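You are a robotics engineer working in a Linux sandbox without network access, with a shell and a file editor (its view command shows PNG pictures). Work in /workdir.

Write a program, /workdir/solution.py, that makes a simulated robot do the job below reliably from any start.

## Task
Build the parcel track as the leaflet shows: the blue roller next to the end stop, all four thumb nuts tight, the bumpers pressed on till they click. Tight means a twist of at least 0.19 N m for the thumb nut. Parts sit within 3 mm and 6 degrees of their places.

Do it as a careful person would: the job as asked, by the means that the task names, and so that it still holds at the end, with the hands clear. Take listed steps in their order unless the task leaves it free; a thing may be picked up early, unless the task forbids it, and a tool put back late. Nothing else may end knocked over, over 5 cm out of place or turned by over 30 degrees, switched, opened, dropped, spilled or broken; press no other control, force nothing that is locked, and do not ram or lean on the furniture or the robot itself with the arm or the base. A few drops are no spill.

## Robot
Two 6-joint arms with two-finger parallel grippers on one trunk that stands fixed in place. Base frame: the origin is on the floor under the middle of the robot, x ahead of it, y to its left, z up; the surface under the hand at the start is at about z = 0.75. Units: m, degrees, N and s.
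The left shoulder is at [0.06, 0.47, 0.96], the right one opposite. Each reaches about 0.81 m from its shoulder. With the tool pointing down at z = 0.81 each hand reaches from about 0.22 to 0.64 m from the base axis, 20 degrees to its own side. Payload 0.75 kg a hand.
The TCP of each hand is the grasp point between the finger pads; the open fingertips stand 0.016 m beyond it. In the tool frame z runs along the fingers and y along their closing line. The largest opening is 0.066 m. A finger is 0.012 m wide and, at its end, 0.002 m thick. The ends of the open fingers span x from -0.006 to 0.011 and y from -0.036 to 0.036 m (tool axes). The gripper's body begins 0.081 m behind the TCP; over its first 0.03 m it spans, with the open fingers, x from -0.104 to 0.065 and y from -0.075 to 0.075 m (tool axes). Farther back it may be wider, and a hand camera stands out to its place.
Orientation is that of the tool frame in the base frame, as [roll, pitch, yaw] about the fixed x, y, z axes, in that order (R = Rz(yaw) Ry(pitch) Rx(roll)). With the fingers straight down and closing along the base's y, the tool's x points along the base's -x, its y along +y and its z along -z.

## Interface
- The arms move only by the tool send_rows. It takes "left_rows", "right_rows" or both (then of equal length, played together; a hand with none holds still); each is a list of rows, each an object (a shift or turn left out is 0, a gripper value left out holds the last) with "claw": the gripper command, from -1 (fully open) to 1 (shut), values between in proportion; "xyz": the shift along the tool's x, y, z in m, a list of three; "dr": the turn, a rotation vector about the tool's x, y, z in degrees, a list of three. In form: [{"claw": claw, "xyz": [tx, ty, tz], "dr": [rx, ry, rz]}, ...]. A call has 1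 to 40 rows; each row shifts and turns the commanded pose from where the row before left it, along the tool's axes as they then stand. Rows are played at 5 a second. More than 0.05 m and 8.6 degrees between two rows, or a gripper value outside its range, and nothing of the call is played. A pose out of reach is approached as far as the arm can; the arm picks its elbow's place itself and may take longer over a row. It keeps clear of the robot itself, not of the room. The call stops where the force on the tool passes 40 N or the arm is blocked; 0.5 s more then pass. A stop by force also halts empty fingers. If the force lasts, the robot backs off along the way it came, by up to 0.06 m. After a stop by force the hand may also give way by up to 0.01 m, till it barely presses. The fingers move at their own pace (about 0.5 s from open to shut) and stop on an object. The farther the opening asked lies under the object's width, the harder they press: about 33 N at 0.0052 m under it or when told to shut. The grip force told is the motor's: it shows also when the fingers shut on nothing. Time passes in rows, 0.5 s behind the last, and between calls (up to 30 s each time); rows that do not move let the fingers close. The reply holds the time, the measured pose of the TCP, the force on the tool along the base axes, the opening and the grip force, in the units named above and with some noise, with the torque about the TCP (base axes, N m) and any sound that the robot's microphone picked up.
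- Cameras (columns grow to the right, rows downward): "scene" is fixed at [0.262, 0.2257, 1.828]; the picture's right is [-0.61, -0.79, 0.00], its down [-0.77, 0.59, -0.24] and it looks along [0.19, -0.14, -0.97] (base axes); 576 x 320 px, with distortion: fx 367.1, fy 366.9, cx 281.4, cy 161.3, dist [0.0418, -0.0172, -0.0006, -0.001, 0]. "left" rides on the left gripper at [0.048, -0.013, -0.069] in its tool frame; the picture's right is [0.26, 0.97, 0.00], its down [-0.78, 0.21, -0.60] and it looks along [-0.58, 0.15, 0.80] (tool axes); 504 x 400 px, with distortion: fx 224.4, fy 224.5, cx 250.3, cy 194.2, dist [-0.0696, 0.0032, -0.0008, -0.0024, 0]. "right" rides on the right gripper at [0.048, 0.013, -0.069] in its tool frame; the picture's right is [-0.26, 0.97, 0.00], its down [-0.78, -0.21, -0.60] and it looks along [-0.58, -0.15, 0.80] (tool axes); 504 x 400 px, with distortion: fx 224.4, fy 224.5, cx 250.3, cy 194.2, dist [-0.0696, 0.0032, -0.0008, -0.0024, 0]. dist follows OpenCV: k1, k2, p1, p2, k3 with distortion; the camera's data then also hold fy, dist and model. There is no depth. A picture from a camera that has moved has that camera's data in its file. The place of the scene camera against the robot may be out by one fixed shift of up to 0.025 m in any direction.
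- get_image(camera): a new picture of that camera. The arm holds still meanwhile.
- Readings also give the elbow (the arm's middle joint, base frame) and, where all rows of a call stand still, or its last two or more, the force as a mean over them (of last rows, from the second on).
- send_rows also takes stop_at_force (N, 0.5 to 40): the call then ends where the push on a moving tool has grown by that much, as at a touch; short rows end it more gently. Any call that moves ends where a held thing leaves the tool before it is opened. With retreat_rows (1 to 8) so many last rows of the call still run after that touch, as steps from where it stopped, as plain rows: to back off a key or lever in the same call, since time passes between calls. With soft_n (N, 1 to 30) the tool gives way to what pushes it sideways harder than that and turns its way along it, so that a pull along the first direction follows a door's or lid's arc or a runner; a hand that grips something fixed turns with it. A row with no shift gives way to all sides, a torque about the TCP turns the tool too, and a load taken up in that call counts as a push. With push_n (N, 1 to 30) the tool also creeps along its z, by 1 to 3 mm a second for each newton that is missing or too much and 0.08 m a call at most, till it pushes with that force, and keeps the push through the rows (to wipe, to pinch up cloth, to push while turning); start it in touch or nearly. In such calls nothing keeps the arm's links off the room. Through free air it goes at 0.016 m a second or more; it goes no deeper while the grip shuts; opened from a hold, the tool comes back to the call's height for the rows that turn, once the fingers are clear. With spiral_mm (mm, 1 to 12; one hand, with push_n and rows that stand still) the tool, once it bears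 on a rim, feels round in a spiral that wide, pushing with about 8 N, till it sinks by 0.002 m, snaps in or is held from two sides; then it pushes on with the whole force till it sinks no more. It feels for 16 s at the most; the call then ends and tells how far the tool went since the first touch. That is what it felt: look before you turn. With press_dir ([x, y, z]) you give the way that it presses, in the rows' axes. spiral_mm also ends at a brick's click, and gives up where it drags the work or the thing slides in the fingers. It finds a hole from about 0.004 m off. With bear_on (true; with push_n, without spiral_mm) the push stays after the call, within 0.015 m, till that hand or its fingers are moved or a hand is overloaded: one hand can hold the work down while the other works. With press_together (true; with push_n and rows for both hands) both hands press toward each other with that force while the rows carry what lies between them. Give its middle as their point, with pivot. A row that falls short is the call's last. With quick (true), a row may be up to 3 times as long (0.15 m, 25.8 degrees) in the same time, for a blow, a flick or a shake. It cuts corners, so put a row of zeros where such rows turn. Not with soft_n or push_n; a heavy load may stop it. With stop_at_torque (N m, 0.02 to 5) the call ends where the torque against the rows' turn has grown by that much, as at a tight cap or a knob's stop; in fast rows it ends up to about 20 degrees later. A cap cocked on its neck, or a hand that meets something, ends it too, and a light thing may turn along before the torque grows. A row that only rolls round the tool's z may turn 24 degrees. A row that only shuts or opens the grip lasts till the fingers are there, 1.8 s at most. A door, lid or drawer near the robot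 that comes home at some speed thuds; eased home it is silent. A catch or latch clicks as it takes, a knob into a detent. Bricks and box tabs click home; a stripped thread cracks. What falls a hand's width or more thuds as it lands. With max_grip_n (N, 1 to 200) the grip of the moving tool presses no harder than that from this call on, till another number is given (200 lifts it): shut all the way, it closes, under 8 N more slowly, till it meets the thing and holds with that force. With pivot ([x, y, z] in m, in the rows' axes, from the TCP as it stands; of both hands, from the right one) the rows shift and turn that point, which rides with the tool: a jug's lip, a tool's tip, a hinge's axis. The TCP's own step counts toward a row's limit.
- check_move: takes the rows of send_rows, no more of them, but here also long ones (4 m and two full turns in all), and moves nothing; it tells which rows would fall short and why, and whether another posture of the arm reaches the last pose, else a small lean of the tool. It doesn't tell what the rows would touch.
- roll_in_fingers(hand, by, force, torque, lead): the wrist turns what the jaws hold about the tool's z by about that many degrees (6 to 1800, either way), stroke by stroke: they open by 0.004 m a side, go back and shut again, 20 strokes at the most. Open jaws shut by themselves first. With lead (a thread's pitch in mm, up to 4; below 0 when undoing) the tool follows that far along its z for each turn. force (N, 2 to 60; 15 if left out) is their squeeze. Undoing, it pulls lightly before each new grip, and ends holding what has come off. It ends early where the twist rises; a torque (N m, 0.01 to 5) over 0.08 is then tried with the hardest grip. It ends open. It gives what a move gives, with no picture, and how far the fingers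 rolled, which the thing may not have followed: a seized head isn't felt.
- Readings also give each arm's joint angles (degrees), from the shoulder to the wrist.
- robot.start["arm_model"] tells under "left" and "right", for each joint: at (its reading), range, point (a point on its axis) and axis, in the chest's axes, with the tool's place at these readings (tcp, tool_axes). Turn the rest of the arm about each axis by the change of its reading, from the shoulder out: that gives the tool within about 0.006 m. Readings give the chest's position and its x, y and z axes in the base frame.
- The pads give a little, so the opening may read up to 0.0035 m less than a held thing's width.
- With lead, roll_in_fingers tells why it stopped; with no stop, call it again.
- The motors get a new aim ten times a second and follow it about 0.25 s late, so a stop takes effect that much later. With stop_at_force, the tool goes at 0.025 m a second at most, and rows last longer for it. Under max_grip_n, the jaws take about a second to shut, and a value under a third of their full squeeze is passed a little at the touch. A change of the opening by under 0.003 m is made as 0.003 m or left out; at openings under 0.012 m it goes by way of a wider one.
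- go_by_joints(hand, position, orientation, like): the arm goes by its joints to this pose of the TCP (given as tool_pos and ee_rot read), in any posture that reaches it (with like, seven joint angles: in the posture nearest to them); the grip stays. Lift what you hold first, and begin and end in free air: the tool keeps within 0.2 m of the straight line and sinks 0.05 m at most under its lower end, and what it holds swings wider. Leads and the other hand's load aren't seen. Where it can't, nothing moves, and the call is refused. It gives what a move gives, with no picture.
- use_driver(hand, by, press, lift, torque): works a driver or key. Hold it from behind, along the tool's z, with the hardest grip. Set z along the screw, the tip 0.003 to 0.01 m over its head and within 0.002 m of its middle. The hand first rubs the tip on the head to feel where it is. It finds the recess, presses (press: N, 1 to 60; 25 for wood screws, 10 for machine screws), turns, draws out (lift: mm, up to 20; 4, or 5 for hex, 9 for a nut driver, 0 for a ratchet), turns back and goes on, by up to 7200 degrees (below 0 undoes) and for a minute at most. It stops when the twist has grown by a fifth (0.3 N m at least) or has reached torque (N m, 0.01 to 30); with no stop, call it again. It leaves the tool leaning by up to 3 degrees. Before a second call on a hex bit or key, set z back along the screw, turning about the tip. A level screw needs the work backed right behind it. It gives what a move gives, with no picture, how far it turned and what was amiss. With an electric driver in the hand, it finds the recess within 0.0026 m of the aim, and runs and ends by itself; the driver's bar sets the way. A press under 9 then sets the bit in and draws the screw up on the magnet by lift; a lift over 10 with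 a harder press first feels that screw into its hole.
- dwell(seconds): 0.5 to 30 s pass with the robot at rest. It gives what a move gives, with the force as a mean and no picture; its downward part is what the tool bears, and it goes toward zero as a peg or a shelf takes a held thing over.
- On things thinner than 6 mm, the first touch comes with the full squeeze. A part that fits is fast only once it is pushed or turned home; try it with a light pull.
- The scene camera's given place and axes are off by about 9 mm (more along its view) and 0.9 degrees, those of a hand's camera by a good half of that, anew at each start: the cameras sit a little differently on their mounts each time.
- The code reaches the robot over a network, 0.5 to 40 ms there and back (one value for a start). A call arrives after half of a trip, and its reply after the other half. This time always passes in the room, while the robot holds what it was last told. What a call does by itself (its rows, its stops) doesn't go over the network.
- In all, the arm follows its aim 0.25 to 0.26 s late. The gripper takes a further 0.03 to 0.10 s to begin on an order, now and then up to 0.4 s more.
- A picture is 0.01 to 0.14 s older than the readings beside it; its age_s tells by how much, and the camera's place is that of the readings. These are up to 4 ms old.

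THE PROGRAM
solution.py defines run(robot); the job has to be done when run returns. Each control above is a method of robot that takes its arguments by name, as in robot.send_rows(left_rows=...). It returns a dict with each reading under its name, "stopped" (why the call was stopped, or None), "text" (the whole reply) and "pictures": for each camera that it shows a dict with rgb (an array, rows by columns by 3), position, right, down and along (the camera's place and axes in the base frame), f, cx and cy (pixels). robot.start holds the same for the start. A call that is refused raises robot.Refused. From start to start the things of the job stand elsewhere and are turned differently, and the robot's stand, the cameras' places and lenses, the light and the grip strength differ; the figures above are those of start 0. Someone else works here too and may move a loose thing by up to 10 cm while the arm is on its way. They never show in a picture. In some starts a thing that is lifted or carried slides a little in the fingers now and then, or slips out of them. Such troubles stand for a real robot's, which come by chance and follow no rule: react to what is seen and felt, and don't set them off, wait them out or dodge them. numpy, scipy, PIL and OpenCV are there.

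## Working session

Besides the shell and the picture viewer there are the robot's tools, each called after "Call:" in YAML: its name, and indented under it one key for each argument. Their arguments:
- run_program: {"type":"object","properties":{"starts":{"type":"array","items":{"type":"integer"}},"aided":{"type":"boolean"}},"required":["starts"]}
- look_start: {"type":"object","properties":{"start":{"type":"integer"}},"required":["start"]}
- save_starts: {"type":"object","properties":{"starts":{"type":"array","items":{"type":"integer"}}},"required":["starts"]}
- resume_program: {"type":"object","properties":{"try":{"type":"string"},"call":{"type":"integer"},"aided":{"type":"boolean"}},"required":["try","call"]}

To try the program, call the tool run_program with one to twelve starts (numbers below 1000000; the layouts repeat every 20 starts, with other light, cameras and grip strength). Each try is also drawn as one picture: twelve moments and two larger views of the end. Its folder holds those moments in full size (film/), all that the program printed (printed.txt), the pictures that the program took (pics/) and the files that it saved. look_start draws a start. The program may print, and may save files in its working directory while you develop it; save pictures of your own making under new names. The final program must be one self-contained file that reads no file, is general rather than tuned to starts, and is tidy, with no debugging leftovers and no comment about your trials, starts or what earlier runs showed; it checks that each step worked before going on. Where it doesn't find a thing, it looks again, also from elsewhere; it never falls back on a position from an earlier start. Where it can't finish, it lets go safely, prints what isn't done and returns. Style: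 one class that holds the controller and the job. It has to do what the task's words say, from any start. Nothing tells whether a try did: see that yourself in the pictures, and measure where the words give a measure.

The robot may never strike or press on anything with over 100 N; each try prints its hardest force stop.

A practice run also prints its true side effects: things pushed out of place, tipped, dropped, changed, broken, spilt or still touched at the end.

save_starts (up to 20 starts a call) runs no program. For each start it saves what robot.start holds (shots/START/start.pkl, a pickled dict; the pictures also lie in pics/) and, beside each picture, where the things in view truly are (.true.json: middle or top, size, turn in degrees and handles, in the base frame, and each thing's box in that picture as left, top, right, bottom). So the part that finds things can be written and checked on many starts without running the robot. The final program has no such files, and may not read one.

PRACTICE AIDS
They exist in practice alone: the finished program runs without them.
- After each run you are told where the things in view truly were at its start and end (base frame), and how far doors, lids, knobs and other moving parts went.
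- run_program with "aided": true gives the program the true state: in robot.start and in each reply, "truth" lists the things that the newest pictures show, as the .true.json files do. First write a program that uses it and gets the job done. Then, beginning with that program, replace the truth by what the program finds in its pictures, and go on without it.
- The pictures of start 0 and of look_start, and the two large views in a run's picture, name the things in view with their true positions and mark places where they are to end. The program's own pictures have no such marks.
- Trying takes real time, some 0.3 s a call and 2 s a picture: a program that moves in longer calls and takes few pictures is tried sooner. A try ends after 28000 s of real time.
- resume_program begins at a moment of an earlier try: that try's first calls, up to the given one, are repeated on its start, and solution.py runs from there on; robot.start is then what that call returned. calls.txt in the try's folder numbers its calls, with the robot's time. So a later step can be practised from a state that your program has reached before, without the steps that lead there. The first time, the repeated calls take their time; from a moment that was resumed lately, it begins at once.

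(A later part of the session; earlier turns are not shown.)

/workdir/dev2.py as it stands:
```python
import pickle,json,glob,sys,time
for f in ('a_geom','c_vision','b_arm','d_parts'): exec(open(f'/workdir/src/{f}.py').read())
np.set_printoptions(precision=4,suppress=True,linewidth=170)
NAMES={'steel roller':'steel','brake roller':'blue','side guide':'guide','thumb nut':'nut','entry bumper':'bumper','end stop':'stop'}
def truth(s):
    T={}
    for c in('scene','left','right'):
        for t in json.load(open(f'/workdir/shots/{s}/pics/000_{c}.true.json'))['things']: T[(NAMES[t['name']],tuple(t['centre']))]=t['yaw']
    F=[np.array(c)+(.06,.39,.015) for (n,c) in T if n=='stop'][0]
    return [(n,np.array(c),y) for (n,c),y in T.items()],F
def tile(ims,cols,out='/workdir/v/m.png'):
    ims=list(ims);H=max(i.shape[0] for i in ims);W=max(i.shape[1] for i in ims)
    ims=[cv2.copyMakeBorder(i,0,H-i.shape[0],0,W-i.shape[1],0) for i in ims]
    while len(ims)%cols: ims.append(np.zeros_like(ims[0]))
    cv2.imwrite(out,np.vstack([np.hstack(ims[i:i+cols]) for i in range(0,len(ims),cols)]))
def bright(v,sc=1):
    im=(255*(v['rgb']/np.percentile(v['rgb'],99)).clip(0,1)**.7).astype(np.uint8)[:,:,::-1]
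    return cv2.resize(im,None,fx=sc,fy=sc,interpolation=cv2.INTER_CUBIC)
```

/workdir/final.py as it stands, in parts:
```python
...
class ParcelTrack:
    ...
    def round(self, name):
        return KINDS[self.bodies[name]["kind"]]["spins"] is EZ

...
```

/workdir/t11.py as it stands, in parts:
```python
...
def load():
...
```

Call:
run_program:
  starts: [205,196]
  aided: true

```text
start 205: the program ran to its end; ended at 75 s after 36 calls; force stops 0; side effects: none; picture: runs/050_start205/film.png
truly, at the start (base frame, m): steel roller middle [0.599, 0.345, 0.771], turned 0.0 degrees; steel roller middle [0.395, 0.345, 0.771], turned 0.0 degrees; steel roller middle [0.65, 0.345, 0.771], turned 0.0 degrees; steel roller middle [0.446, 0.345, 0.771], turned 0.0 degrees; steel roller middle [0.701, 0.345, 0.771], turned 0.0 degrees; steel roller middle [0.548, 0.345, 0.771], turned 0.0 degrees; brake roller middle [0.497, 0.345, 0.771], turned 0.0 degrees; end stop middle [0.55, -0.38, 0.789], turned -90.0 degrees; side guide middle [0.472, 0.0, 0.765], turned -90.0 degrees; side guide middle [0.416, 0.02, 0.765], turned -90.0 degrees; entry bumper middle [0.665, -0.25, 0.769], turned -90.0 degrees; thumb nut middle [0.58, -0.25, 0.767], turned -90.0 degrees; thumb nut middle [0.58, -0.312, 0.767], turned -90.0 degrees; entry bumper middle [0.665, -0.312, 0.769], turned -90.0 degrees; thumb nut middle [0.505, -0.25, 0.767], turned -90.0 degrees; thumb nut middle [0.452, -0.327, 0.767], turned -167.0 degrees
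truly, at the end (base frame, m): steel roller middle [0.599, 0.345, 0.771], turned 0.0 degrees; steel roller middle [0.395, 0.345, 0.771], turned 0.0 degrees; steel roller middle [0.65, 0.345, 0.771], turned 0.0 degrees; steel roller middle [0.446, 0.345, 0.771], turned 0.0 degrees; steel roller middle [0.701, 0.345, 0.771], turned 0.0 degrees; steel roller middle [0.548, 0.345, 0.771], turned 0.0 degrees; brake roller middle [0.497, 0.345, 0.771], turned 0.0 degrees; end stop middle [0.55, -0.38, 0.789], turned -90.0 degrees; side guide middle [0.472, 0.0, 0.765], turned -90.0 degrees; side guide middle [0.416, 0.02, 0.765], turned -90.0 degrees; entry bumper middle [0.665, -0.25, 0.769], turned -90.0 degrees; thumb nut middle [0.58, -0.25, 0.767], turned -90.0 degrees; thumb nut middle [0.58, -0.312, 0.767], turned -90.0 degrees; entry bumper middle [0.665, -0.312, 0.769], turned -90.0 degrees; thumb nut middle [0.505, -0.25, 0.767], turned -90.0 degrees; thumb nut middle [0.452, -0.327, 0.767], turned -167.0 degrees
frame [0.6144 0.057  0.804 ]

start 196: the program ran to its end; ended at 555 s after 276 calls; force stops 0; side effects: none; picture: runs/050_start196/film.png
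truly, at the start (base frame, m): steel roller middle [0.549, 0.395, 0.771], turned 0.0 degrees; steel roller middle [0.345, 0.395, 0.771], turned 0.0 degrees; steel roller middle [0.6, 0.395, 0.771], turned 0.0 degrees; steel roller middle [0.396, 0.395, 0.771], turned 0.0 degrees; steel roller middle [0.651, 0.395, 0.771], turned 0.0 degrees; steel roller middle [0.498, 0.395, 0.771], turned 0.0 degrees; brake roller middle [0.447, 0.395, 0.771], turned 0.0 degrees; end stop middle [0.5, -0.33, 0.789], turned -90.0 degrees; side guide middle [0.422, 0.05, 0.765], turned -90.0 degrees; side guide middle [0.366, 0.07, 0.765], turned -90.0 degrees; entry bumper middle [0.615, -0.2, 0.769], turned -90.0 degrees; thumb nut middle [0.53, -0.2, 0.767], turned -90.0 degrees; thumb nut middle [0.53, -0.262, 0.767], turned -90.0 degrees; entry bumper middle [0.615, -0.262, 0.769], turned -90.0 degrees; thumb nut middle [0.455, -0.2, 0.767], turned -90.0 degrees; thumb nut middle [0.455, -0.262, 0.767], turned -90.0 degrees
truly, at the end (base frame, m): steel roller middle [0.56, 0.105, 0.796], turned -90.0 degrees; steel roller middle [0.56, 0.014, 0.796], turned -90.0 degrees; steel roller middle [0.56, 0.151, 0.796], turned -90.0 degrees; steel roller middle [0.56, -0.032, 0.796], turned -90.0 degrees; steel roller middle [0.559, 0.197, 0.796], turned -90.0 degrees; steel roller middle [0.56, 0.06, 0.796], turned -90.0 degrees; brake roller middle [0.561, -0.078, 0.796], turned -90.0 degrees; end stop middle [0.561, -0.122, 0.809], turned -90.0 degrees; side guide middle [0.422, 0.05, 0.765], turned -90.0 degrees; side guide middle [0.366, 0.07, 0.765], turned -90.0 degrees; entry bumper middle [0.615, -0.2, 0.769], turned -90.0 degrees; thumb nut middle [0.53, -0.2, 0.767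], turned -90.0 degrees; thumb nut middle [0.53, -0.262, 0.767], turned -90.0 degrees; entry bumper middle [0.615, -0.262, 0.769], turned -90.0 degrees; thumb nut middle [0.455, -0.2, 0.767], turned -90.0 degrees; thumb nut middle [0.455, -0.262, 0.767], turned -90.0 degrees
done
```

```bash
cd /workdir; grep -v drive runs/050_start205/log.txt | cut -c1-170 | head -50; cat dev3.py; ls runs/050_start205; grep -n "STEP 8" runs/050_start196/log.txt; sed -n '/STEP 8/,$p' runs/050_start196/log.txt | cut -c1-170
```

```text
2 4 > find_fingers left
2 4 > jaws left 0.066
3 5     op 0.0659 0.0 F [4.8, 1.8, 0.3] [0.0, 0.18, 0.01] at [0.3009 0.56   0.9501]
4 5   v001 l left ok 0.98 156 [3.6 0.4 1.6|-0.0 -0.3 0.5] far 1.6   0.2s
4 5 > jaws left 0.04
5 7     op 0.04 0.1 F [3.0, 0.9, 1.3] [-0.15, 0.17, 0.01] at [0.3008 0.5603 0.95  ]
6 7   v002 l left ok 1.00 151 [0.1 -0.0 0.1|0.1 -0.1 0.1] far 0.9   0.0s
6 7 > jaws left 0.066
7 8     op 0.0659 0.1 F [4.0, 0.1, 0.9] [-0.07, 0.16, 0.02] at [0.3008 0.5606 0.95  ]
7 8 > find_fingers right
7 8 > jaws right 0.066
8 9     op 0.0659 0.1 F [4.4, -0.6, -0.1] [0.0, 0.15, -0.01] at [ 0.3007 -0.5604  0.949 ]
9 9   v003 r right ok 0.98 162 [-2.1 6.4 4.2|-0.1 0.6 0.1] far 2.3   0.2s
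9 9 > jaws right 0.04
10 11     op 0.04 0.0 F [4.2, -2.5, 0.7] [0.03, 0.2, 0.03] at [ 0.3011 -0.5605  0.9491]
11 11   v004 r right ok 1.00 158 [0.0 0.0 0.1|-0.0 0.1 -0.0] far 0.4   0.0s
11 11 > jaws right 0.066
12 13     op 0.0659 0.2 F [-1.5, -0.6, -0.6] [0.01, -0.17, 0.02] at [ 0.301  -0.5608  0.9491]
12 13 > find_frame
13 13   v005 s frame ok 0.48 310 [12.3 -6.7 -29.6|0.2 0.3 0.1] far 2.5   0.4s
13 13 > learn_arm right
13 13 > travel right
15 20   v006 r frame ok 0.58 369 [6.1 -16.2 -3.2|-1.3 -0.1 1.6] far 1.2   0.4s
15 20 > travel right
17 24   v007 r frame NO 0.39 294 [-0.8 -0.3 1.0|-0.0 0.1 0.0] far 0.7   0.3s
17 24 > travel right
19 29   v008 r frame ok 0.51 290 [0.2 0.3 1.2|0.4 0.4 0.2] far 1.5   0.2s
19 29 > travel right
21 34   v009 r frame ok 0.51 356 [-1.9 1.6 -0.4|-0.0 0.4 0.2] far 1.1   0.3s
21 34 > travel right
23 38   v010 r frame ok 0.53 334 [-0.4 -0.2 -2.1|-0.2 0.0 -0.3] far 1.6   0.3s
23 38 > park right
23 38 > travel right
24 45 > learn_arm left
24 45 > travel left
26 51   v011 l frame ok 0.48 385 [6.6 1.0 -3.7|2.2 -1.0 -0.9] far 1.5   0.4s
26 51 > travel left
28 54   v012 l frame NO 0.38 274 [-0.9 -2.1 0.6|0.4 0.3 -0.1] far 1.6   0.3s
28 54 > travel left
30 59   v013 l frame ok 0.49 288 [2.0 -0.7 1.6|0.4 -0.0 0.2] far 1.5   0.3s
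30 59 > travel left
32 64   v014 l frame ok 0.47 347 [-1.0 -0.7 0.3|0.2 0.2 -0.1] far 1.3   0.4s
32 64 > travel left
34 68   v015 l frame NO 0.28 225 [-1.7 -0.9 0.5|-0.0 0.0 -0.2] far 1.1   0.3s
34 68 > park left
34 68 > travel left
36 75 > spot
36 75   v016 s stop 1 ok 0.92 60 [-1.2 0.7 -0.2|0.1 0.0 0.1] far 0.3  [ 3.6 46.2 -0. ] 0.1s
36 75   v016 s guide 1 ok 0.84 113 [-0.1 -0.2 -0.7|-0.0 -0.1 0.2] far 0.3  [ 3.2 45.7 -0. ] 0.1s
36 75   v016 s guide 2 ok 0.85 117 [1.5 0.2 -0.6|-0.0 -0.1 0.2] far 0.4  [ 3.5 46.1  0. ] 0.1s
# rebuild the controller state of a dumped picture, offline
import pickle,json,glob,sys,time,os
src=''.join(open(f'/workdir/src/{f}.py').read() for f in ('a_geom','c_vision','b_arm','d_parts','e_core','f_job'))
for f in sorted(glob.glob('/workdir/src/g_*.py')): src+=open(f).read()
exec(src)
from dev2 import tile,bright,NAMES
np.set_printoptions(precision=4,suppress=True,linewidth=170)
def mmdeg(d): return '[%s|%s]'%(' '.join('%.1f'%(x*1e3) for x in d[:3]),' '.join('%.1f'%np.degrees(x) for x in d[3:]))
def load(f):
    d=pickle.load(open(f,'rb'));s=ParcelTrack.__new__(ParcelTrack)
    s.__dict__.update(d['state']);s.cov=d['cov'].astype(float);s.bodies=d['bodies'];s.truth=d['truth'];s.frame_seen=0
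    if 'bench' not in s.bodies: s.add('bench',None,s.where('frame'),np.zeros((6,6)))
    s.bodies['bench']['solids']=bench_solids()
    for k,b in s.bodies.items():
        if k=='frame': b['solids']=frame_solids()
        elif 'kind' in b: b['solids']=KINDS[b['kind']]['solids']
    class R:
        def get_image(_,camera): return dict(pictures={camera:d['raw']})
    s.robot=R();v=s.picture(d['eye']);return s,v
def overlay(v,fit,im=None,sc=2):
    if im is None: im=bright(v,sc)
    for p,g in zip(fit.get('pixels',[]),fit.get('good',[])): cv2.circle(im,tuple(np.round(((p+.5)*sc-.5)*16).astype(int)),16,(255,255,0) if g else (0,0,255),-1,cv2.LINE_AA,4)
    return im
def plot(x,ys,title='',W=380,H=230,vl=(),yr=None,cols=((0,0,255),(0,150,0),(255,0,0),(0,0,0),(200,0,200),(0,160,200))):
    im=np.full((H,W,3),255,np.uint8);ys=np.atleast_2d(ys);lo,hi=yr or (np.nanmin(ys),np.nanmax(ys));x=np.asarray(x)
    X=lambda a:(np.asarray(a)-x.min())/np.ptp(x)*(W-1);Y=lambda a:H-5-(a-lo)/(hi-lo+1e-12)*(H-25)
    for a in vl: cv2.line(im,(int(X(a)),0),(int(X(a)),H),(190,190,190))
    for y,c in zip(ys,cols): cv2.polylines(im,[np.round(np.c_[X(x),Y(y)]*16).astype(np.int32)],False,c,1,cv2.LINE_AA,4)
    cv2.putText(im,'%s  y %.3g..%.3g'%(title,lo,hi),(3,13),0,.42,(0,0,0));cv2.rectangle(im,(0,0),(W-1,H-1),(0,0,0));return im
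calls.txt
ck_00.pkl
film
film.png
log.txt
pics
printed.txt
solution.py
v001.jpg
v002.jpg
v003.jpg
v004.jpg
v005.jpg
v005.pkl
v006.jpg
v007.jpg
v008.jpg
v009.jpg
v010.jpg
v011.jpg
v012.jpg
v013.jpg
v014.jpg
v015.jpg
v016.jpg
v016.pkl
604:245 495 STEP 8 stop [ 0.    -0.182  0.005] 0
245 495 STEP 8 stop [ 0.    -0.182  0.005] 0
245 495 > fit_long stop 1
245 495 > fetch stop 1
245 495 > plan left stop 1
245 495 > plan right stop 1
245 495   plan 0.7 grasp [ 1.  0. 24.] tool z [ 0.17 -0.   -0.98] q [ 20.  28. 101.  -7.  40.  20.]
245 495 > park left
245 495 > pick right stop 1
245 495 > seize right stop 1
245 495 > travel right
246 500     drive r 19 [1.0 1.3 -0.4|0.2 -0.2 0.1] [ 0.07  0.15 -0.14  0.12 -0.24 -0.06] [-1  1  1  1 -1 -1] F [1.4, 0.8, 1.9]
247 500   v087 r frame NO 1.00 12 [-0.6 -0.4 -1.0|-0.1 0.1 0.0] far 0.3   0.1s
247 500   v087 r stop 1 ok 0.80 92 [0.7 -0.8 1.4|0.4 -0.1 -0.2] far 1.7  [-0.2 -3.1  0. ] 0.3s
247 500 > face right 0.16
247 500 > travel right
248 507     drive r 24 [-0.3 0.0 -0.8|-0.1 0.1 -0.1] [ 0.06  0.02  0.07 -0.15 -0.13  0.25] [-1  1 -1  1  1 -1] F [-5.4, -0.2, 0.1]
248 507     face right dist 160 [ 0.08  0.72 -0.69] [   1.   26.   98.   34.   57. -106.]
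249 507   v088 r frame ok 0.64 177 [-2.4 -0.0 -2.8|-0.2 0.1 0.3] far 1.2   0.4s
249 507   v088 r stop 1 ok 0.75 100 [-1.2 0.5 1.0|-0.4 -0.1 -0.5] far 1.5  [-1.3 -1.7  0. ] 0.3s
249 507 > travel right
250 514     drive r 24 [-0.1 -0.4 0.4|0.1 0.0 0.1] [-0.1  -0.08  0.03  0.17  0.03 -0.29] [ 1  1  1 -1 -1  1] F [0.5, -0.4, 3.0]
251 514   v089 r frame NO 1.00 12 [-0.8 -0.7 -1.8|-0.1 0.1 0.0] far 0.6   0.1s
251 514   v089 r stop 1 ok 0.78 91 [0.9 -1.6 1.8|0.4 0.0 0.3] far 2.5  [-1.  -2.5  0.2] 0.1s
251 514 > grip right stop 1
252 516     drive r 2 [0.2 0.1 1.1|-0.1 0.0 -0.1] [ 0.06 -0.06 -0.16 -0.18  0.29  0.24] [-1  1  1  1 -1 -1] F [1.2, 0.4, 2.7]
253 517     drive r 5 [0.1 -0.3 1.5|0.0 -0.0 0.0] [-0.07 -0.18 -0.03  0.09  0.18 -0.17] [-1  1  1  0 -1  0] F [1.5, 1.3, 3.2]
253 517 > jaws right 0
254 519     op 0.0051 32.2 F [1.7, 0.4, 7.0] [-0.15, 0.31, 0.01] at [ 0.5003 -0.3331  0.8147]
255 520     drive r 4 [-2.3 -1.6 -1.3|-0.1 0.2 0.2] [-0.12 -0.17  0.56  0.08 -0.16 -0.34] [ 0 -1 -1  1  1 -1] F [-0.2, 0.1, -5.3]
255 520 > thread right stop 1 0.026
255 520 > line_up right stop 1 0.026
255 520 > travel right
256 525     drive r 19 [-2.9 0.8 -1.6|-0.2 0.2 0.1] [ 0.25 -0.42  1.09 -0.09 -0.39  0.16] [ 1  1  1 -1 -1  1] F [3.8, 2.3, 1.5]
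256 525 > face left 0.17
256 525 > travel left
257 532     drive l 29 [-0.6 -1.0 3.6|-0.3 -0.3 -0.1] [-0.07 -0.33  0.09 -0.2  -0.13  0.16] [-1  1 -1 -1 -1  1] F [-9.8, 6.2, -1.0]
257 532     face left dist 260 [ 0.26 -0.79 -0.55] [-36.  43.  55. -33.  52.  46.]
258 532   v090 l frame ok 0.62 237 [0.7 0.4 0.1|0.0 -0.1 -0.0] far 0.4   0.3s
258 532   v090 l stop 1 ok 0.89 118 [-0.5 1.2 -1.1|0.2 0.0 0.3] far 0.9  [ 0.7 -3.6 -0.4] 0.3s
259 532   v091 r frame ok 0.74 85 [0.2 -1.0 -1.5|-0.2 0.1 -0.2] far 1.0   0.2s
259 532   v091 r stop 1 ok 0.97 51 [-0.3 0.1 0.4|0.9 0.0 -0.0] far 2.0  [ 0.5 -2.7 -0. ] 0.1s
260 534     drive r 1 [-0.7 -2.0 -0.3|-0.3 0.3 0.0] [-0.11 -0.17  0.34 -0.    0.21 -0.14] [-1  1 -1 -1  1  1] F [-12.6, -9.0, -2.3]
261 536     drive r 2 [-0.7 -1.6 -4.1|-0.4 0.3 -0.0] [-0.05  0.16  0.45 -0.1  -0.14 -0.  ] [ 1  1  1  0 -1  1] F [4.2, 3.7, 1.9]
262 537     drive r 1 [0.6 -0.3 4.1|-0.0 -0.1 -0.2] [-0.01 -0.05 -0.67 -0.14  0.65  0.14] [ 1 -1 -1  1  1  0] F [12.5, 9.5, -2.0]
263 538     drive r 1 [-0.5 -0.2 -1.7|-0.2 0.1 -0.3] [ 0.05  0.2  -0.07 -0.12  0.13  0.33] [ 0  1  1  1 -1  0] F [-6.3, -3.2, 0.7]
264 538   v092 l frame ok 0.64 231 [0.0 -0.3 -0.0|-0.0 0.0 -0.0] far 0.9   0.2s
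264 538   v092 l stop 1 ok 0.91 127 [0.0 -0.2 -0.3|-0.2 -0.0 0.1] far 0.6  [ 0.5 -3.1 -0.1] 0.2s
265 538   v093 r frame ok 0.83 80 [0.1 -0.2 -0.5|-0.1 -0.0 -0.0] far 0.5   0.1s
265 538   v093 r stop 1 ok 0.95 54 [-0.3 0.0 0.5|0.4 0.0 -0.0] far 1.9  [ 0.6 -2.9 -0.2] 0.1s
266 540     drive r 4 [0.2 0.7 0.1|0.1 -0.2 0.2] [ 0.05 -0.13  0.25 -0.03 -0.38 -0.12] [ 0  1  1  0 -1  0] F [2.5, 1.2, 2.0]
267 540   v094 l frame ok 0.63 216 [0.0 -0.1 0.1|0.0 0.0 -0.0] far 0.4   0.2s
267 540   v094 l stop 1 ok 0.96 120 [0.1 -0.3 0.0|-0.1 -0.0 0.0] far 0.6  [ 0.4 -3.1 -0.5] 0.2s
268 540   v095 r frame ok 0.83 64 [-0.1 -0.1 -0.2|-0.0 0.0 -0.0] far 0.3   0.1s
268 540   v095 r stop 1 ok 0.92 52 [-0.2 0.0 0.4|0.2 0.0 0.0] far 1.4  [ 0.6 -2.9 -0.6] 0.1s
268 540 > height_over stop 1
268 540     height_over 18.0
269 542     drive r 5 [0.5 0.9 1.2|0.3 0.0 0.1] [-0.05  0.06 -0.36  0.3   0.13 -0.22] [ 0  1  1  0 -1  1] F [0.9, 1.5, 6.5]
270 542   v096 l frame ok 0.64 183 [0.1 0.0 -0.1|0.0 0.0 0.0] far 0.4   0.2s
270 542   v096 l stop 1 ok 0.87 97 [0.1 0.4 -0.2|0.2 0.2 -0.0] far 1.0  [ 0.6 -1.5 -0.2] 0.2s
271 542   v097 r frame ok 0.82 46 [-0.1 0.3 0.1|0.0 -0.0 0.0] far 0.5   0.1s
271 542   v097 r stop 1 ok 0.94 55 [-0.0 -0.1 0.2|0.1 0.1 0.0] far 1.0  [ 1.  -1.8 -0.5] 0.1s
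271 542 > height_over stop 1
271 542     height_over -0.0
271 542 > release right stop 1 frame
271 542 > relax right
272 544     op 0.0051 32.9 F [-5.5, -3.2, -1.2] [0.02, -0.17, -0.02] at [ 0.5636 -0.124   0.8353]
272 544 > jaws right 0.017
273 545     op 0.0171 0.1 F [-10.5, -6.6, -1.0] [0.05, -0.16, 0.0] at [ 0.566  -0.1246  0.8387]
274 548     drive r 6 [2.7 2.3 6.1|0.4 -0.5 -0.0] [ 0.01  0.68 -2.43  0.03  1.11 -0.1 ] [ 0 -1 -1  1  1 -1] F [-4.6, -3.9, -2.8]
274 548 > confirm right stop 1
275 548   v098 l frame ok 0.63 185 [-0.0 -0.2 0.1|-0.0 0.0 -0.0] far 0.6   0.2s
275 548   v098 l stop 1 ok 0.95 111 [0.4 1.2 0.2|1.1 0.1 0.0] far 2.2  [ 0.7 -2.3 -0.4] 0.2s
275 548 > sits stop 1
275 548     sits True [-0.7  0.7  0.2  0.7  0.2  0.6]
275 548 > park left
275 548 > travel left
276 555     drive l 29 [-1.3 1.0 2.8|0.2 -0.1 -0.0] [ 0.22 -0.52 -0.1   0.12  0.42  0.22] [ 1 -1  1  1  1 -1] F [5.0, 2.6, -0.7]
276 555 DONE stop 1 {'centre': [0.561, -0.122, 0.809], 'yaw': -90.0, 'tilt': 0, 'foot_top_z': [0.778, 0.84]}
276 555 CHECKPOINT 08
276 555 left offset [-1.85 -0.2  -0.25  4.61 -1.35 -0.47 -0.   -0.    0.    0.    0.   -0.  ] base [0.4 -1.2 -0.7|0.1 0.2 -0.1] mount [2.5 -1.0 -2.2|0.3 -0.4 0.3]
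276 555 right offset [-1.26  0.78 -0.38  1.93  1.7   2.27  0.02  0.02 -0.03  0.09 -0.13 -0.13] base [1.0 0.2 0.3|0.0 -0.4 -0.0] mount [0.1 0.6 6.6|-0.0 -0.0 -0.1]
276 555 frame [562.8 57.3 804.0|0.1 -0.0 -0.6]
```

```bash
cd /workdir; cat runs/049_start196/pics/304_left.json; python3 - <<'E'
import cv2,numpy as np,json,glob
ims=[]
for i in (304,309,312,316,321,325,330):
    f=glob.glob('runs/049_start196/pics/%03d_*.png'%i)[0];im=cv2.imread(f)
    im=(255*(im/np.percentile(im,99)).clip(0,1)**.7).astype(np.uint8)[::-1,::-1]
    im=cv2.resize(np.ascontiguousarray(im[220:400,170:390]),None,fx=2.2,fy=2.2,interpolation=cv2.INTER_CUBIC);cv2.putText(im,str(i),(3,14),0,.5,(0,255,255),1);ims.append(im)
ims.append(ims[0]*0)
cv2.imwrite('v/m.png',np.vstack([np.hstack(ims[:4]),np.hstack(ims[4:])]))
for i in (296,305,310,313,317,322,326,331):
    j=json.load(open('runs/049_start196/pics/%03d_right.json'%i));print(i,np.round(j['position'],4),np.round(j['along'],3))
E
```

```text
{"position": [0.4972, 0.0886, 0.9647], "right": [0.8343, 0.4956, -0.2418], "down": [0.3208, -0.0796, 0.9437], "along": [0.4484, -0.865, -0.2255], "f": 224.4, "cx": 250.3, "cy": 194.2, "fy": 224.5, "dist": [-0.0696, 0.0032, -0.0008, -0.0024, 0], "model": "radial", "age_s": 0.121}296 [ 0.4422 -0.3168  0.9096] [ 0.743 -0.107 -0.661]
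305 [ 0.4989 -0.1067  0.9328] [ 0.736 -0.121 -0.666]
310 [ 0.4991 -0.1059  0.9431] [ 0.74  -0.129 -0.661]
313 [ 0.4988 -0.1053  0.9319] [ 0.742 -0.13  -0.658]
317 [ 0.4935 -0.103   0.9417] [ 0.789 -0.129 -0.601]
322 [ 0.4951 -0.1041  0.9278] [ 0.798 -0.125 -0.59 ]
326 [ 0.4976 -0.1048  0.9443] [ 0.752 -0.136 -0.645]
331 [ 0.4988 -0.1046  0.9294] [ 0.751 -0.134 -0.647]
```

View /workdir/v/m.png

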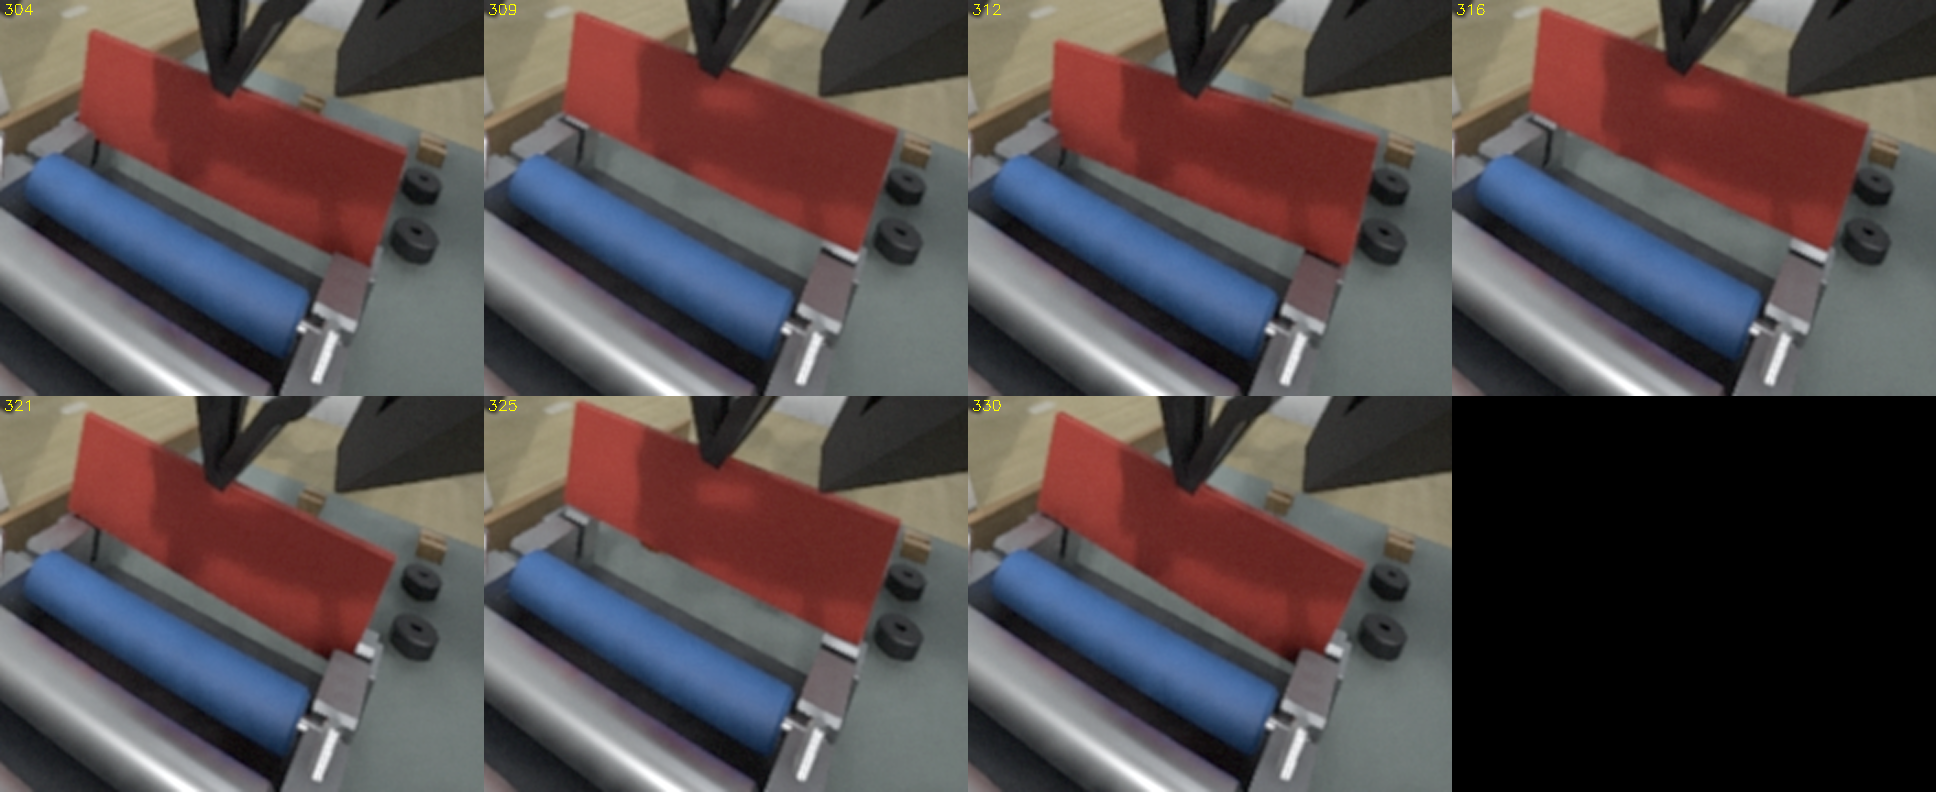

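View /workdir/runs/050_start205/v006.jpg

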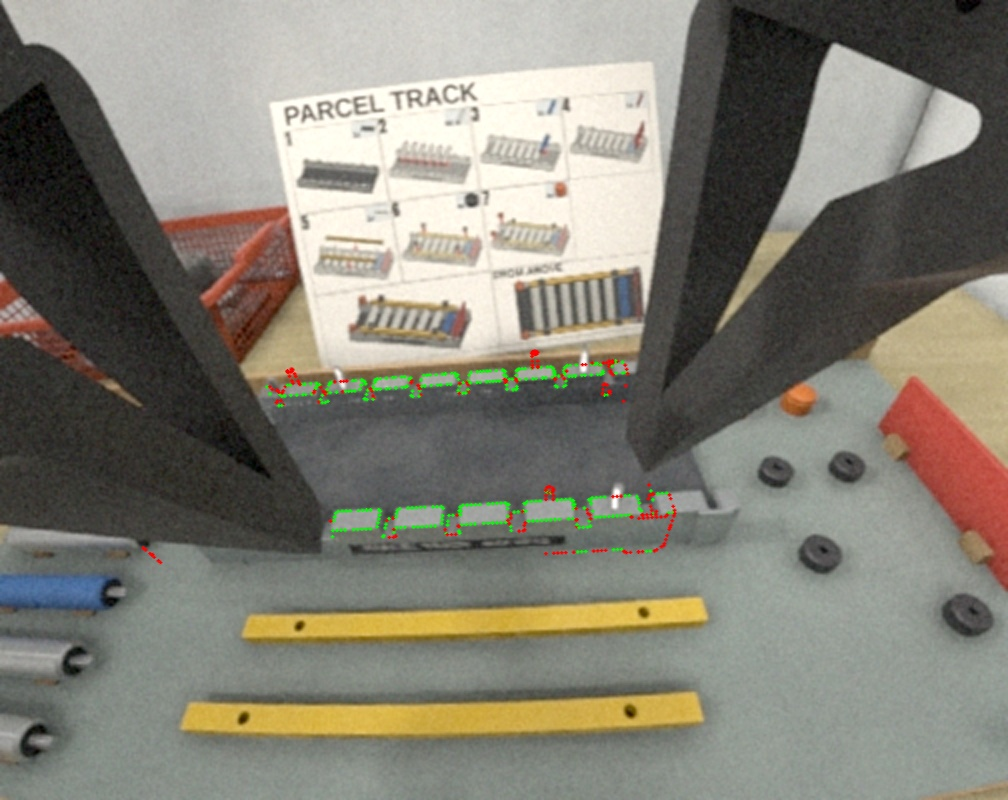

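```bash
cd /workdir; for r in 034 037 045; do for d in runs/${r}_start*; do grep -H " FAIL " $d/log.txt | head -4 | sed 's/runs.//; s/.log.txt//' | cut -c1-190; done; done; grep -h "TEXT" runs/0{34,37,45}_start*/log.txt | grep -iv "out of reach" | sed 's/^[0-9]* [0-9]* *//' | cut -c1-150 | sed 's/[0-9.]\+/N/g' | sort | uniq -c | sort -rn | head -20
```

```text
034_start141:364 799 FAIL 11 nut the grip on nut 2 failed ['fit_nut', 'take', 'pick', 'seize', 'grip']
034_start141:487 1122 FAIL 12 nut nut 4 is not where it was ['fit_nut', 'take', 'pick', 'seize']
034_start144:235 436 FAIL 6 steel the left arm was stopped: stopped in row 1 (left hand): the force on the tool passed its limit at 61 N (the readings are from after the stop); the commanded
034_start144:567 1091 FAIL 12 nut the grip on nut 1 failed ['fit_nut', 'take', 'pick', 'seize', 'grip']
034_start145:659 1430 FAIL 13 nut nut 3 is not where it was ['fit_nut', 'take', 'pick', 'seize']
034_start146:326 665 FAIL 11 nut nut 3 is not where it was ['fit_nut', 'take', 'pick', 'seize']
034_start148:560 1182 FAIL 13 nut nut 2 is not where it was ['fit_nut', 'take', 'pick', 'seize']
034_start155:407 811 FAIL 11 nut the right arm cannot reach there ['fit_nut', 'start_nut', 'swing', 'reach']
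034_start155:449 896 FAIL 11 nut nut 4 is not between the fingers ['fit_nut', 'screw']
034_start155:463 927 FAIL 11 nut nut 4 is not where it was ['fit_nut', 'seize']
034_start155:1097 2172 FAIL 14 nut no thumb nut is to be found ['choose']
034_start157:252 536 FAIL 8 stop stop 1 has slipped out of the right hand ['fit_long', 'thread', 'line_up', 'watch']
034_start157:316 705 FAIL 8 stop no end stop is to be found ['choose']
034_start157:378 864 FAIL 8 stop no end stop is to be found ['choose']
034_start157:431 1002 FAIL 8 stop neither hand can bring stop 1 to its place ['fit_long', 'fetch']
037_start151:549 1165 FAIL 12 nut nut 2 is not where it was ['fit_nut', 'take', 'pick', 'seize']
037_start152:217 474 FAIL 7 blue blue 1 does not show in the other hand ['fit_long', 'fetch', 'hand_over']
037_start156:506 982 FAIL 11 nut nut 4 is not between the fingers ['fit_nut', 'screw']
037_start159:584 1250 FAIL 13 nut nut 1 is not where it was ['fit_nut', 'take', 'pick', 'seize']
037_start162:381 823 FAIL 10 guide the right arm was stopped: stopped in row 12 (right hand): the held thing left the tool; the commanded pose is now the measured one ['fit_long', 'thread', 
037_start162:389 837 FAIL 10 guide neither hand can bring guide 2 to its place ['fit_long', 'fetch']
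037_start162:394 847 FAIL 10 guide neither hand can bring guide 2 to its place ['fit_long', 'fetch']
037_start162:399 857 FAIL 10 guide neither hand can bring guide 2 to its place ['fit_long', 'fetch']
037_start175:518 905 FAIL 11 nut the right arm cannot reach there ['fit_nut', 'start_nut', 'swing', 'reach']
037_start177:330 670 FAIL 11 nut nut 2 is not where it was ['fit_nut', 'take', 'pick', 'seize']
037_start177:339 692 FAIL 11 nut neither hand can get at nut 4 ['fit_nut', 'take']
037_start177:560 1224 FAIL 13 nut neither hand can get at nut 4 ['fit_nut', 'take']
037_start177:678 1518 FAIL 14 nut neither hand can get at nut 4 ['fit_nut', 'take']
045_start181:334 776 FAIL 10 guide the right arm was stopped: stopped in row 6 (right hand): the held thing left the tool; the commanded pose is now the measured one ['fit_long', 'fetch', 'p
045_start185:836 1774 FAIL 14 nut nut 2 is not where it was ['fit_nut', 'take', 'pick', 'seize', 'refute']
045_start186:335 692 FAIL 11 nut nut 3 is not where it was ['fit_nut', 'take', 'pick', 'seize', 'refute']
045_start187:506 1144 FAIL 13 nut nut 3 is not where it was ['fit_nut', 'take', 'pick', 'seize', 'refute']
045_start189:810 1877 FAIL 16 bumper bumper 1 is not where it was ['fit_bumper', 'take', 'pick', 'seize', 'refute']
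045_start190:297 592 FAIL 10 guide the left arm was stopped: stopped in row 14 (left hand): the held thing left the tool; the commanded pose is now the measured one ['fit_long', 'thread', 'l
045_start190:317 645 FAIL 10 guide neither hand can get at guide 2 ['fit_long', 'fetch', 'rake']
045_start190:338 699 FAIL 10 guide neither hand can get at guide 2 ['fit_long', 'fetch', 'rake']
045_start190:356 751 FAIL 10 guide neither hand can get at guide 2 ['fit_long', 'fetch', 'rake']
   1254 TEXT send_rows ['stops so far: N, the hardest at N N'] None
     62 TEXT send_rows ['heard: snap'] None
      2 TEXT send_rows ['stopped in row N (right hand): the held thing left the tool; the commanded pose is now the measured one'] stopped in row N (right h
      2 TEXT send_rows ['heard: snap', 'stops so far: N, the hardest at N N'] None
      2 TEXT go_by_joints ['stops so far: N, the hardest at N N'] None
      1 TEXT send_rows ['stops so far: N, the hardest at N N', 'stopped in row N (right hand): the force on the tool passed its limit at N N (the readings a
      1 TEXT send_rows ['stops so far: N, the hardest at N N', 'stopped in row N (left hand): the force on the tool passed its limit at N N (the readings ar
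      1 TEXT send_rows ['stopped in row N (right hand): the held thing left the tool; the commanded pose is now the measured one'] stopped in row N (right han
      1 TEXT send_rows ['stopped in row N (left hand): the held thing left the tool; the commanded pose is now the measured one'] stopped in row N (left han
```

```bash
cd /workdir; grep -H "SHIFTED" runs/0{34,37,45}_start*/log.txt | sed 's/runs.//; s/.log.txt//' | awk '{print $1,$3,$4,$5,$6,$7,$8,$9,$10,$11,$12,$13,$14}' | cut -c1-110 | awk '{k=$1; sub(/:.*/,"",k); n[k]++; if(n[k]<=5) print}' | head -90; cat fake.py | head -70
```

```text
034_start141:66 v028 l steel 6 ok 0.65 143 [-0.2 -4.9 -0.6|-0.1 0.0 -0.3]
034_start141:612 v189 l nut 1 ok 0.56 67 [-0.8 0.7 0.5|-0.3 -1.3 -0.0]
034_start141:801 v252 r nut 4 ok 0.52 42 [3.6 6.6 -0.0|0.1 -0.1 -0.6]
034_start142:371 v121 r guide 1 NO 0.31 58 [-5.4 -0.0 -0.0|-0.0 -0.1 0.4]
034_start142:373 v122 r guide 1 ok 0.59 242 [-28.9 -0.3 -0.4|-0.0 -0.7 0.8]
034_start144:259 v090 r steel 1 ok 0.67 105 [-7.9 0.4 3.7|0.1 0.6 0.3]
034_start145:60 v026 r steel 6 ok 0.75 117 [2.0 1.1 -1.1|-0.0 -0.3 -0.2]
034_start145:638 v199 r nut 3 ok 0.88 84 [1.2 22.2 0.3|-0.0 0.0 0.0]
034_start146:89 v036 l steel 4 ok 0.79 109 [-1.4 -3.6 -1.2|-0.2 -0.0 0.4]
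034_start146:153 v059 r steel 2 ok 0.65 105 [2.0 -0.9 -6.2|-0.1 0.4 -0.3]
034_start146:198 v075 r steel 1 ok 0.56 73 [2.3 3.0 -3.2|0.0 -1.7 -1.3]
034_start146:242 v089 r stop 1 ok 0.70 75 [0.9 5.5 -0.0|0.3 -0.1 -0.6]
034_start148:242 v084 r blue 1 ok 0.72 158 [0.6 -0.9 -0.5|0.8 -0.1 0.3]
034_start153:190 v070 r steel 2 ok 0.78 64 [-0.1 -1.4 -2.7|0.0 -3.4 -0.9]
034_start153:241 v084 r steel 1 ok 0.69 102 [-1.4 0.9 -2.2|0.0 1.0 1.1]
034_start155:171 v068 r steel 2 ok 0.58 41 [0.7 -1.5 -0.6|-0.0 -0.2 -0.5]
034_start155:290 v105 l stop 1 ok 0.95 125 [-0.1 -0.9 -0.7|-1.6 -0.5 0.6]
034_start155:375 v132 r nut 2 ok 0.68 100 [-2.8 -2.0 -0.6|0.4 -0.4 0.0]
034_start155:398 v135 r nut 2 ok 0.59 85 [-2.2 -1.3 0.0|-0.2 -0.6 -0.0]
034_start155:432 v142 r nut 4 ok 0.64 91 [-3.0 -2.2 -0.1|0.2 -0.1 -0.0]
034_start157:248 v093 l stop 1 ok 0.86 120 [-5.9 -1.4 -12.2|-3.8 1.1 -0.9]
037_start143:36 v016 l steel 6 ok 0.58 83 [2.5 -4.2 -0.4|-0.0 -0.0 -0.1]
037_start149:236 v086 l blue 1 ok 0.56 75 [-0.4 0.3 -1.6|0.0 -1.1 -0.0]
037_start149:269 v099 r guide 2 NO 0.30 72 [15.7 -0.1 0.0|-0.0 -0.0 -1.8]
037_start151:878 v263 l nut 1 ok 0.58 67 [-2.6 0.7 1.0|-1.0 -3.0 0.0]
037_start152:44 v018 l steel 6 ok 0.58 103 [0.4 -0.1 -0.1|-0.3 -0.0 0.1]
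037_start152:226 v080 l blue 1 ok 0.65 126 [-1.0 0.2 -1.0|-2.9 0.1 2.2]
037_start154:201 v076 r blue 1 ok 0.64 144 [-0.7 1.2 -1.2|0.8 -0.0 -0.8]
037_start156:182 v067 l steel 1 ok 0.71 102 [-4.1 -4.2 0.4|0.0 -0.0 -0.5]
037_start158:88 v036 l steel 4 ok 0.77 111 [1.0 -1.2 -1.4|-0.2 -0.0 0.3]
037_start162:373 v118 r guide 2 ok 0.64 196 [35.6 0.5 -0.7|-0.2 -0.6 -0.1]
037_start173:942 v290 l nut 2 ok 0.61 76 [-1.2 -0.3 -3.0|0.2 -0.3 -0.0]
037_start173:956 v292 l nut 2 ok 0.66 80 [0.1 0.1 -2.7|-0.3 0.7 0.0]
037_start175:440 v164 r guide 2 ok 0.87 250 [-2.7 -0.2 2.3|-1.7 -2.2 -1.4]
037_start175:514 v189 r nut 4 ok 0.59 70 [-3.0 -2.0 0.7|3.2 -4.5 -0.0]
037_start175:525 v190 r nut 4 ok 0.50 58 [-1.1 -0.3 -0.1|0.2 -1.2 -0.0]
037_start177:224 v088 l blue 1 ok 0.66 113 [-0.1 8.9 4.7|0.0 -1.1 1.6]
045_start180:197 v076 r steel 1 ok 0.67 59 [1.0 0.8 -0.9|0.0 -0.2 1.2]
045_start185:191 v071 r steel 1 ok 0.70 103 [1.7 -0.9 -2.2|-1.1 0.0 0.7]
045_start185:255 v092 l blue 1 ok 0.83 78 [-1.7 1.8 0.6|0.0 -0.3 0.4]
045_start186:331 v129 r nut 3 NO 0.20 19 [-0.4 -18.4 0.2|-0.3 0.0 -0.1]
045_start186:566 v187 r nut 3 ok 0.88 82 [0.0 23.0 0.1|-0.0 0.0 -0.0]
045_start187:68 v029 l steel 4 ok 0.71 121 [-8.3 0.4 -0.4|0.0 -0.0 0.2]
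045_start187:165 v066 r steel 5 ok 0.59 80 [-0.8 2.4 -1.8|0.0 -0.0 0.1]
045_start187:250 v091 r stop 1 ok 0.80 89 [0.3 -0.4 -0.5|-1.0 0.1 -0.2]
045_start188:185 v069 r steel 1 ok 0.56 103 [0.2 -2.8 0.7|-2.0 0.0 0.6]
045_start189:224 v086 l blue 1 ok 0.62 82 [-0.1 0.3 -1.2|-0.0 -1.4 -0.0]
045_start189:282 v107 l guide 1 ok 0.83 137 [-0.0 6.1 2.4|1.4 -1.6 0.4]
045_start190:736 v229 r nut 2 ok 0.90 85 [-0.4 22.7 0.5|-0.0 -0.0 0.1]
045_start191:270 v087 r blue 1 ok 0.71 160 [0.5 0.7 0.6|1.4 -0.0 0.1]
# offline smoke test: kinematic robot, start pictures
import pickle,os,sys
exec(open('/workdir/solution.py').read())
from dev2 import truth
class Fake:
    Refused=KeyboardInterrupt
    def __init__(s,n):
        s.start=pickle.load(open(f'/workdir/shots/{n}/start.pkl','rb'));s.d=dict(s.start);s.T={h:ParcelTrack.reading(s.start,h) for h in HANDS};s.t=0
    def rep(s):
        for h in HANDS:
            a=joints_for(inverse(shoulder(h))@s.T[h]);q=a+friction_band(a).mean(0);T=shoulder(h)@chain(q)[0]
            s.d[h+'_tool_pos']=T[:3,3];s.d[h+'_ee_rot']=Rotation.from_matrix(T[:3,:3]).as_euler('xyz',degrees=True);s.d[h+'_joint angles']=np.insert(np.degrees(q)*SENSE[h],2,0)
        s.d['clock']=s.t;return dict(s.d)
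    def go_by_joints(s,hand,position,orientation,like): s.T[hand]=pose(position,Rotation.from_euler('xyz',orientation,degrees=True).as_matrix());return s.rep()
    def send_rows(s,**k):
        for h in HANDS:
            for r in k.get(h+'_rows',[]):
                assert np.linalg.norm(r['xyz'])<.05 and np.linalg.norm(r['dr'])<8.6
                s.T[h]=s.T[h]@pose(r['xyz'],Rotation.from_rotvec(r['dr'],degrees=True).as_matrix());s.d[h+'_opening']=.033*(1-r['claw']);s.t+=.2
        s.t+=.5;return s.rep()
    def get_image(s,camera): return s.start
def setup(n,F=None):
    os.makedirs('/tmp/fk',exist_ok=True);os.chdir('/tmp/fk');s=Dev(Fake(n));th,F0=truth(n);F=F0 if F is None else np.r_[F,RAIL_TOP]
    for h in HANDS: s.jump(h,s.solve(h,s.home(h)))
    s.put('frame',None,pose(F),1,.1);s.bodies['bench']['pose']=pose(F)
    for k,c,y in th: s.enter(k,pose(c+F-F0,turn(EZ,y+(0 if k=='guide' else 90))))
    return s
def stub(s):
    s.look=lambda *a,**k:setattr(s,'frame_seen',True) or 1;s.holds=lambda *a:True;s.prepare=lambda:None;s.height_over=lambda *a:0;s.picture=lambda e:None;s.checkpoint=lambda t:0
    g=s.glide
    def glide(h,T,*a,**k):
        if abs(T[2,3]-s.where(h)[2,3]-.005)>1e-9: g(h,T,*a,**k)
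    s.glide=glide
    def press(*a): s.heard+='click'
    s.stand_up=lambda n:0;s.comes_up=lambda h:False;s.press=press;s.confirm=lambda h,n,seat:s.bodies[n].update(fitted=True)
    s.twist=lambda h:.4*any(s.bodies[n].get('turned',0)>2170 and np.linalg.norm(s.where(n)[:3,3]-s.where(h)[:3,3])<.04 for n in s.parts('nut'))
if __name__=='__main__':
  for n in sys.argv[1:]:
    s=setup(int(n));stub(s);s.logf=open('/tmp/fk/log%s.txt'%n,'w');s.survey=s.let_go=lambda *a:1/0
    t=time.time()
    try: s.todo=s.steps();experiment(s)
    except Exception as e:
        import traceback;print(traceback.format_exc()[-900:] if not isinstance(e,ZeroDivisionError) else 'failed step %d'%s.k)
    print(n,'cpu %.0f'%(time.time()-t),'sim %.0f'%s.last['clock'],s.calls,flush=True)
```

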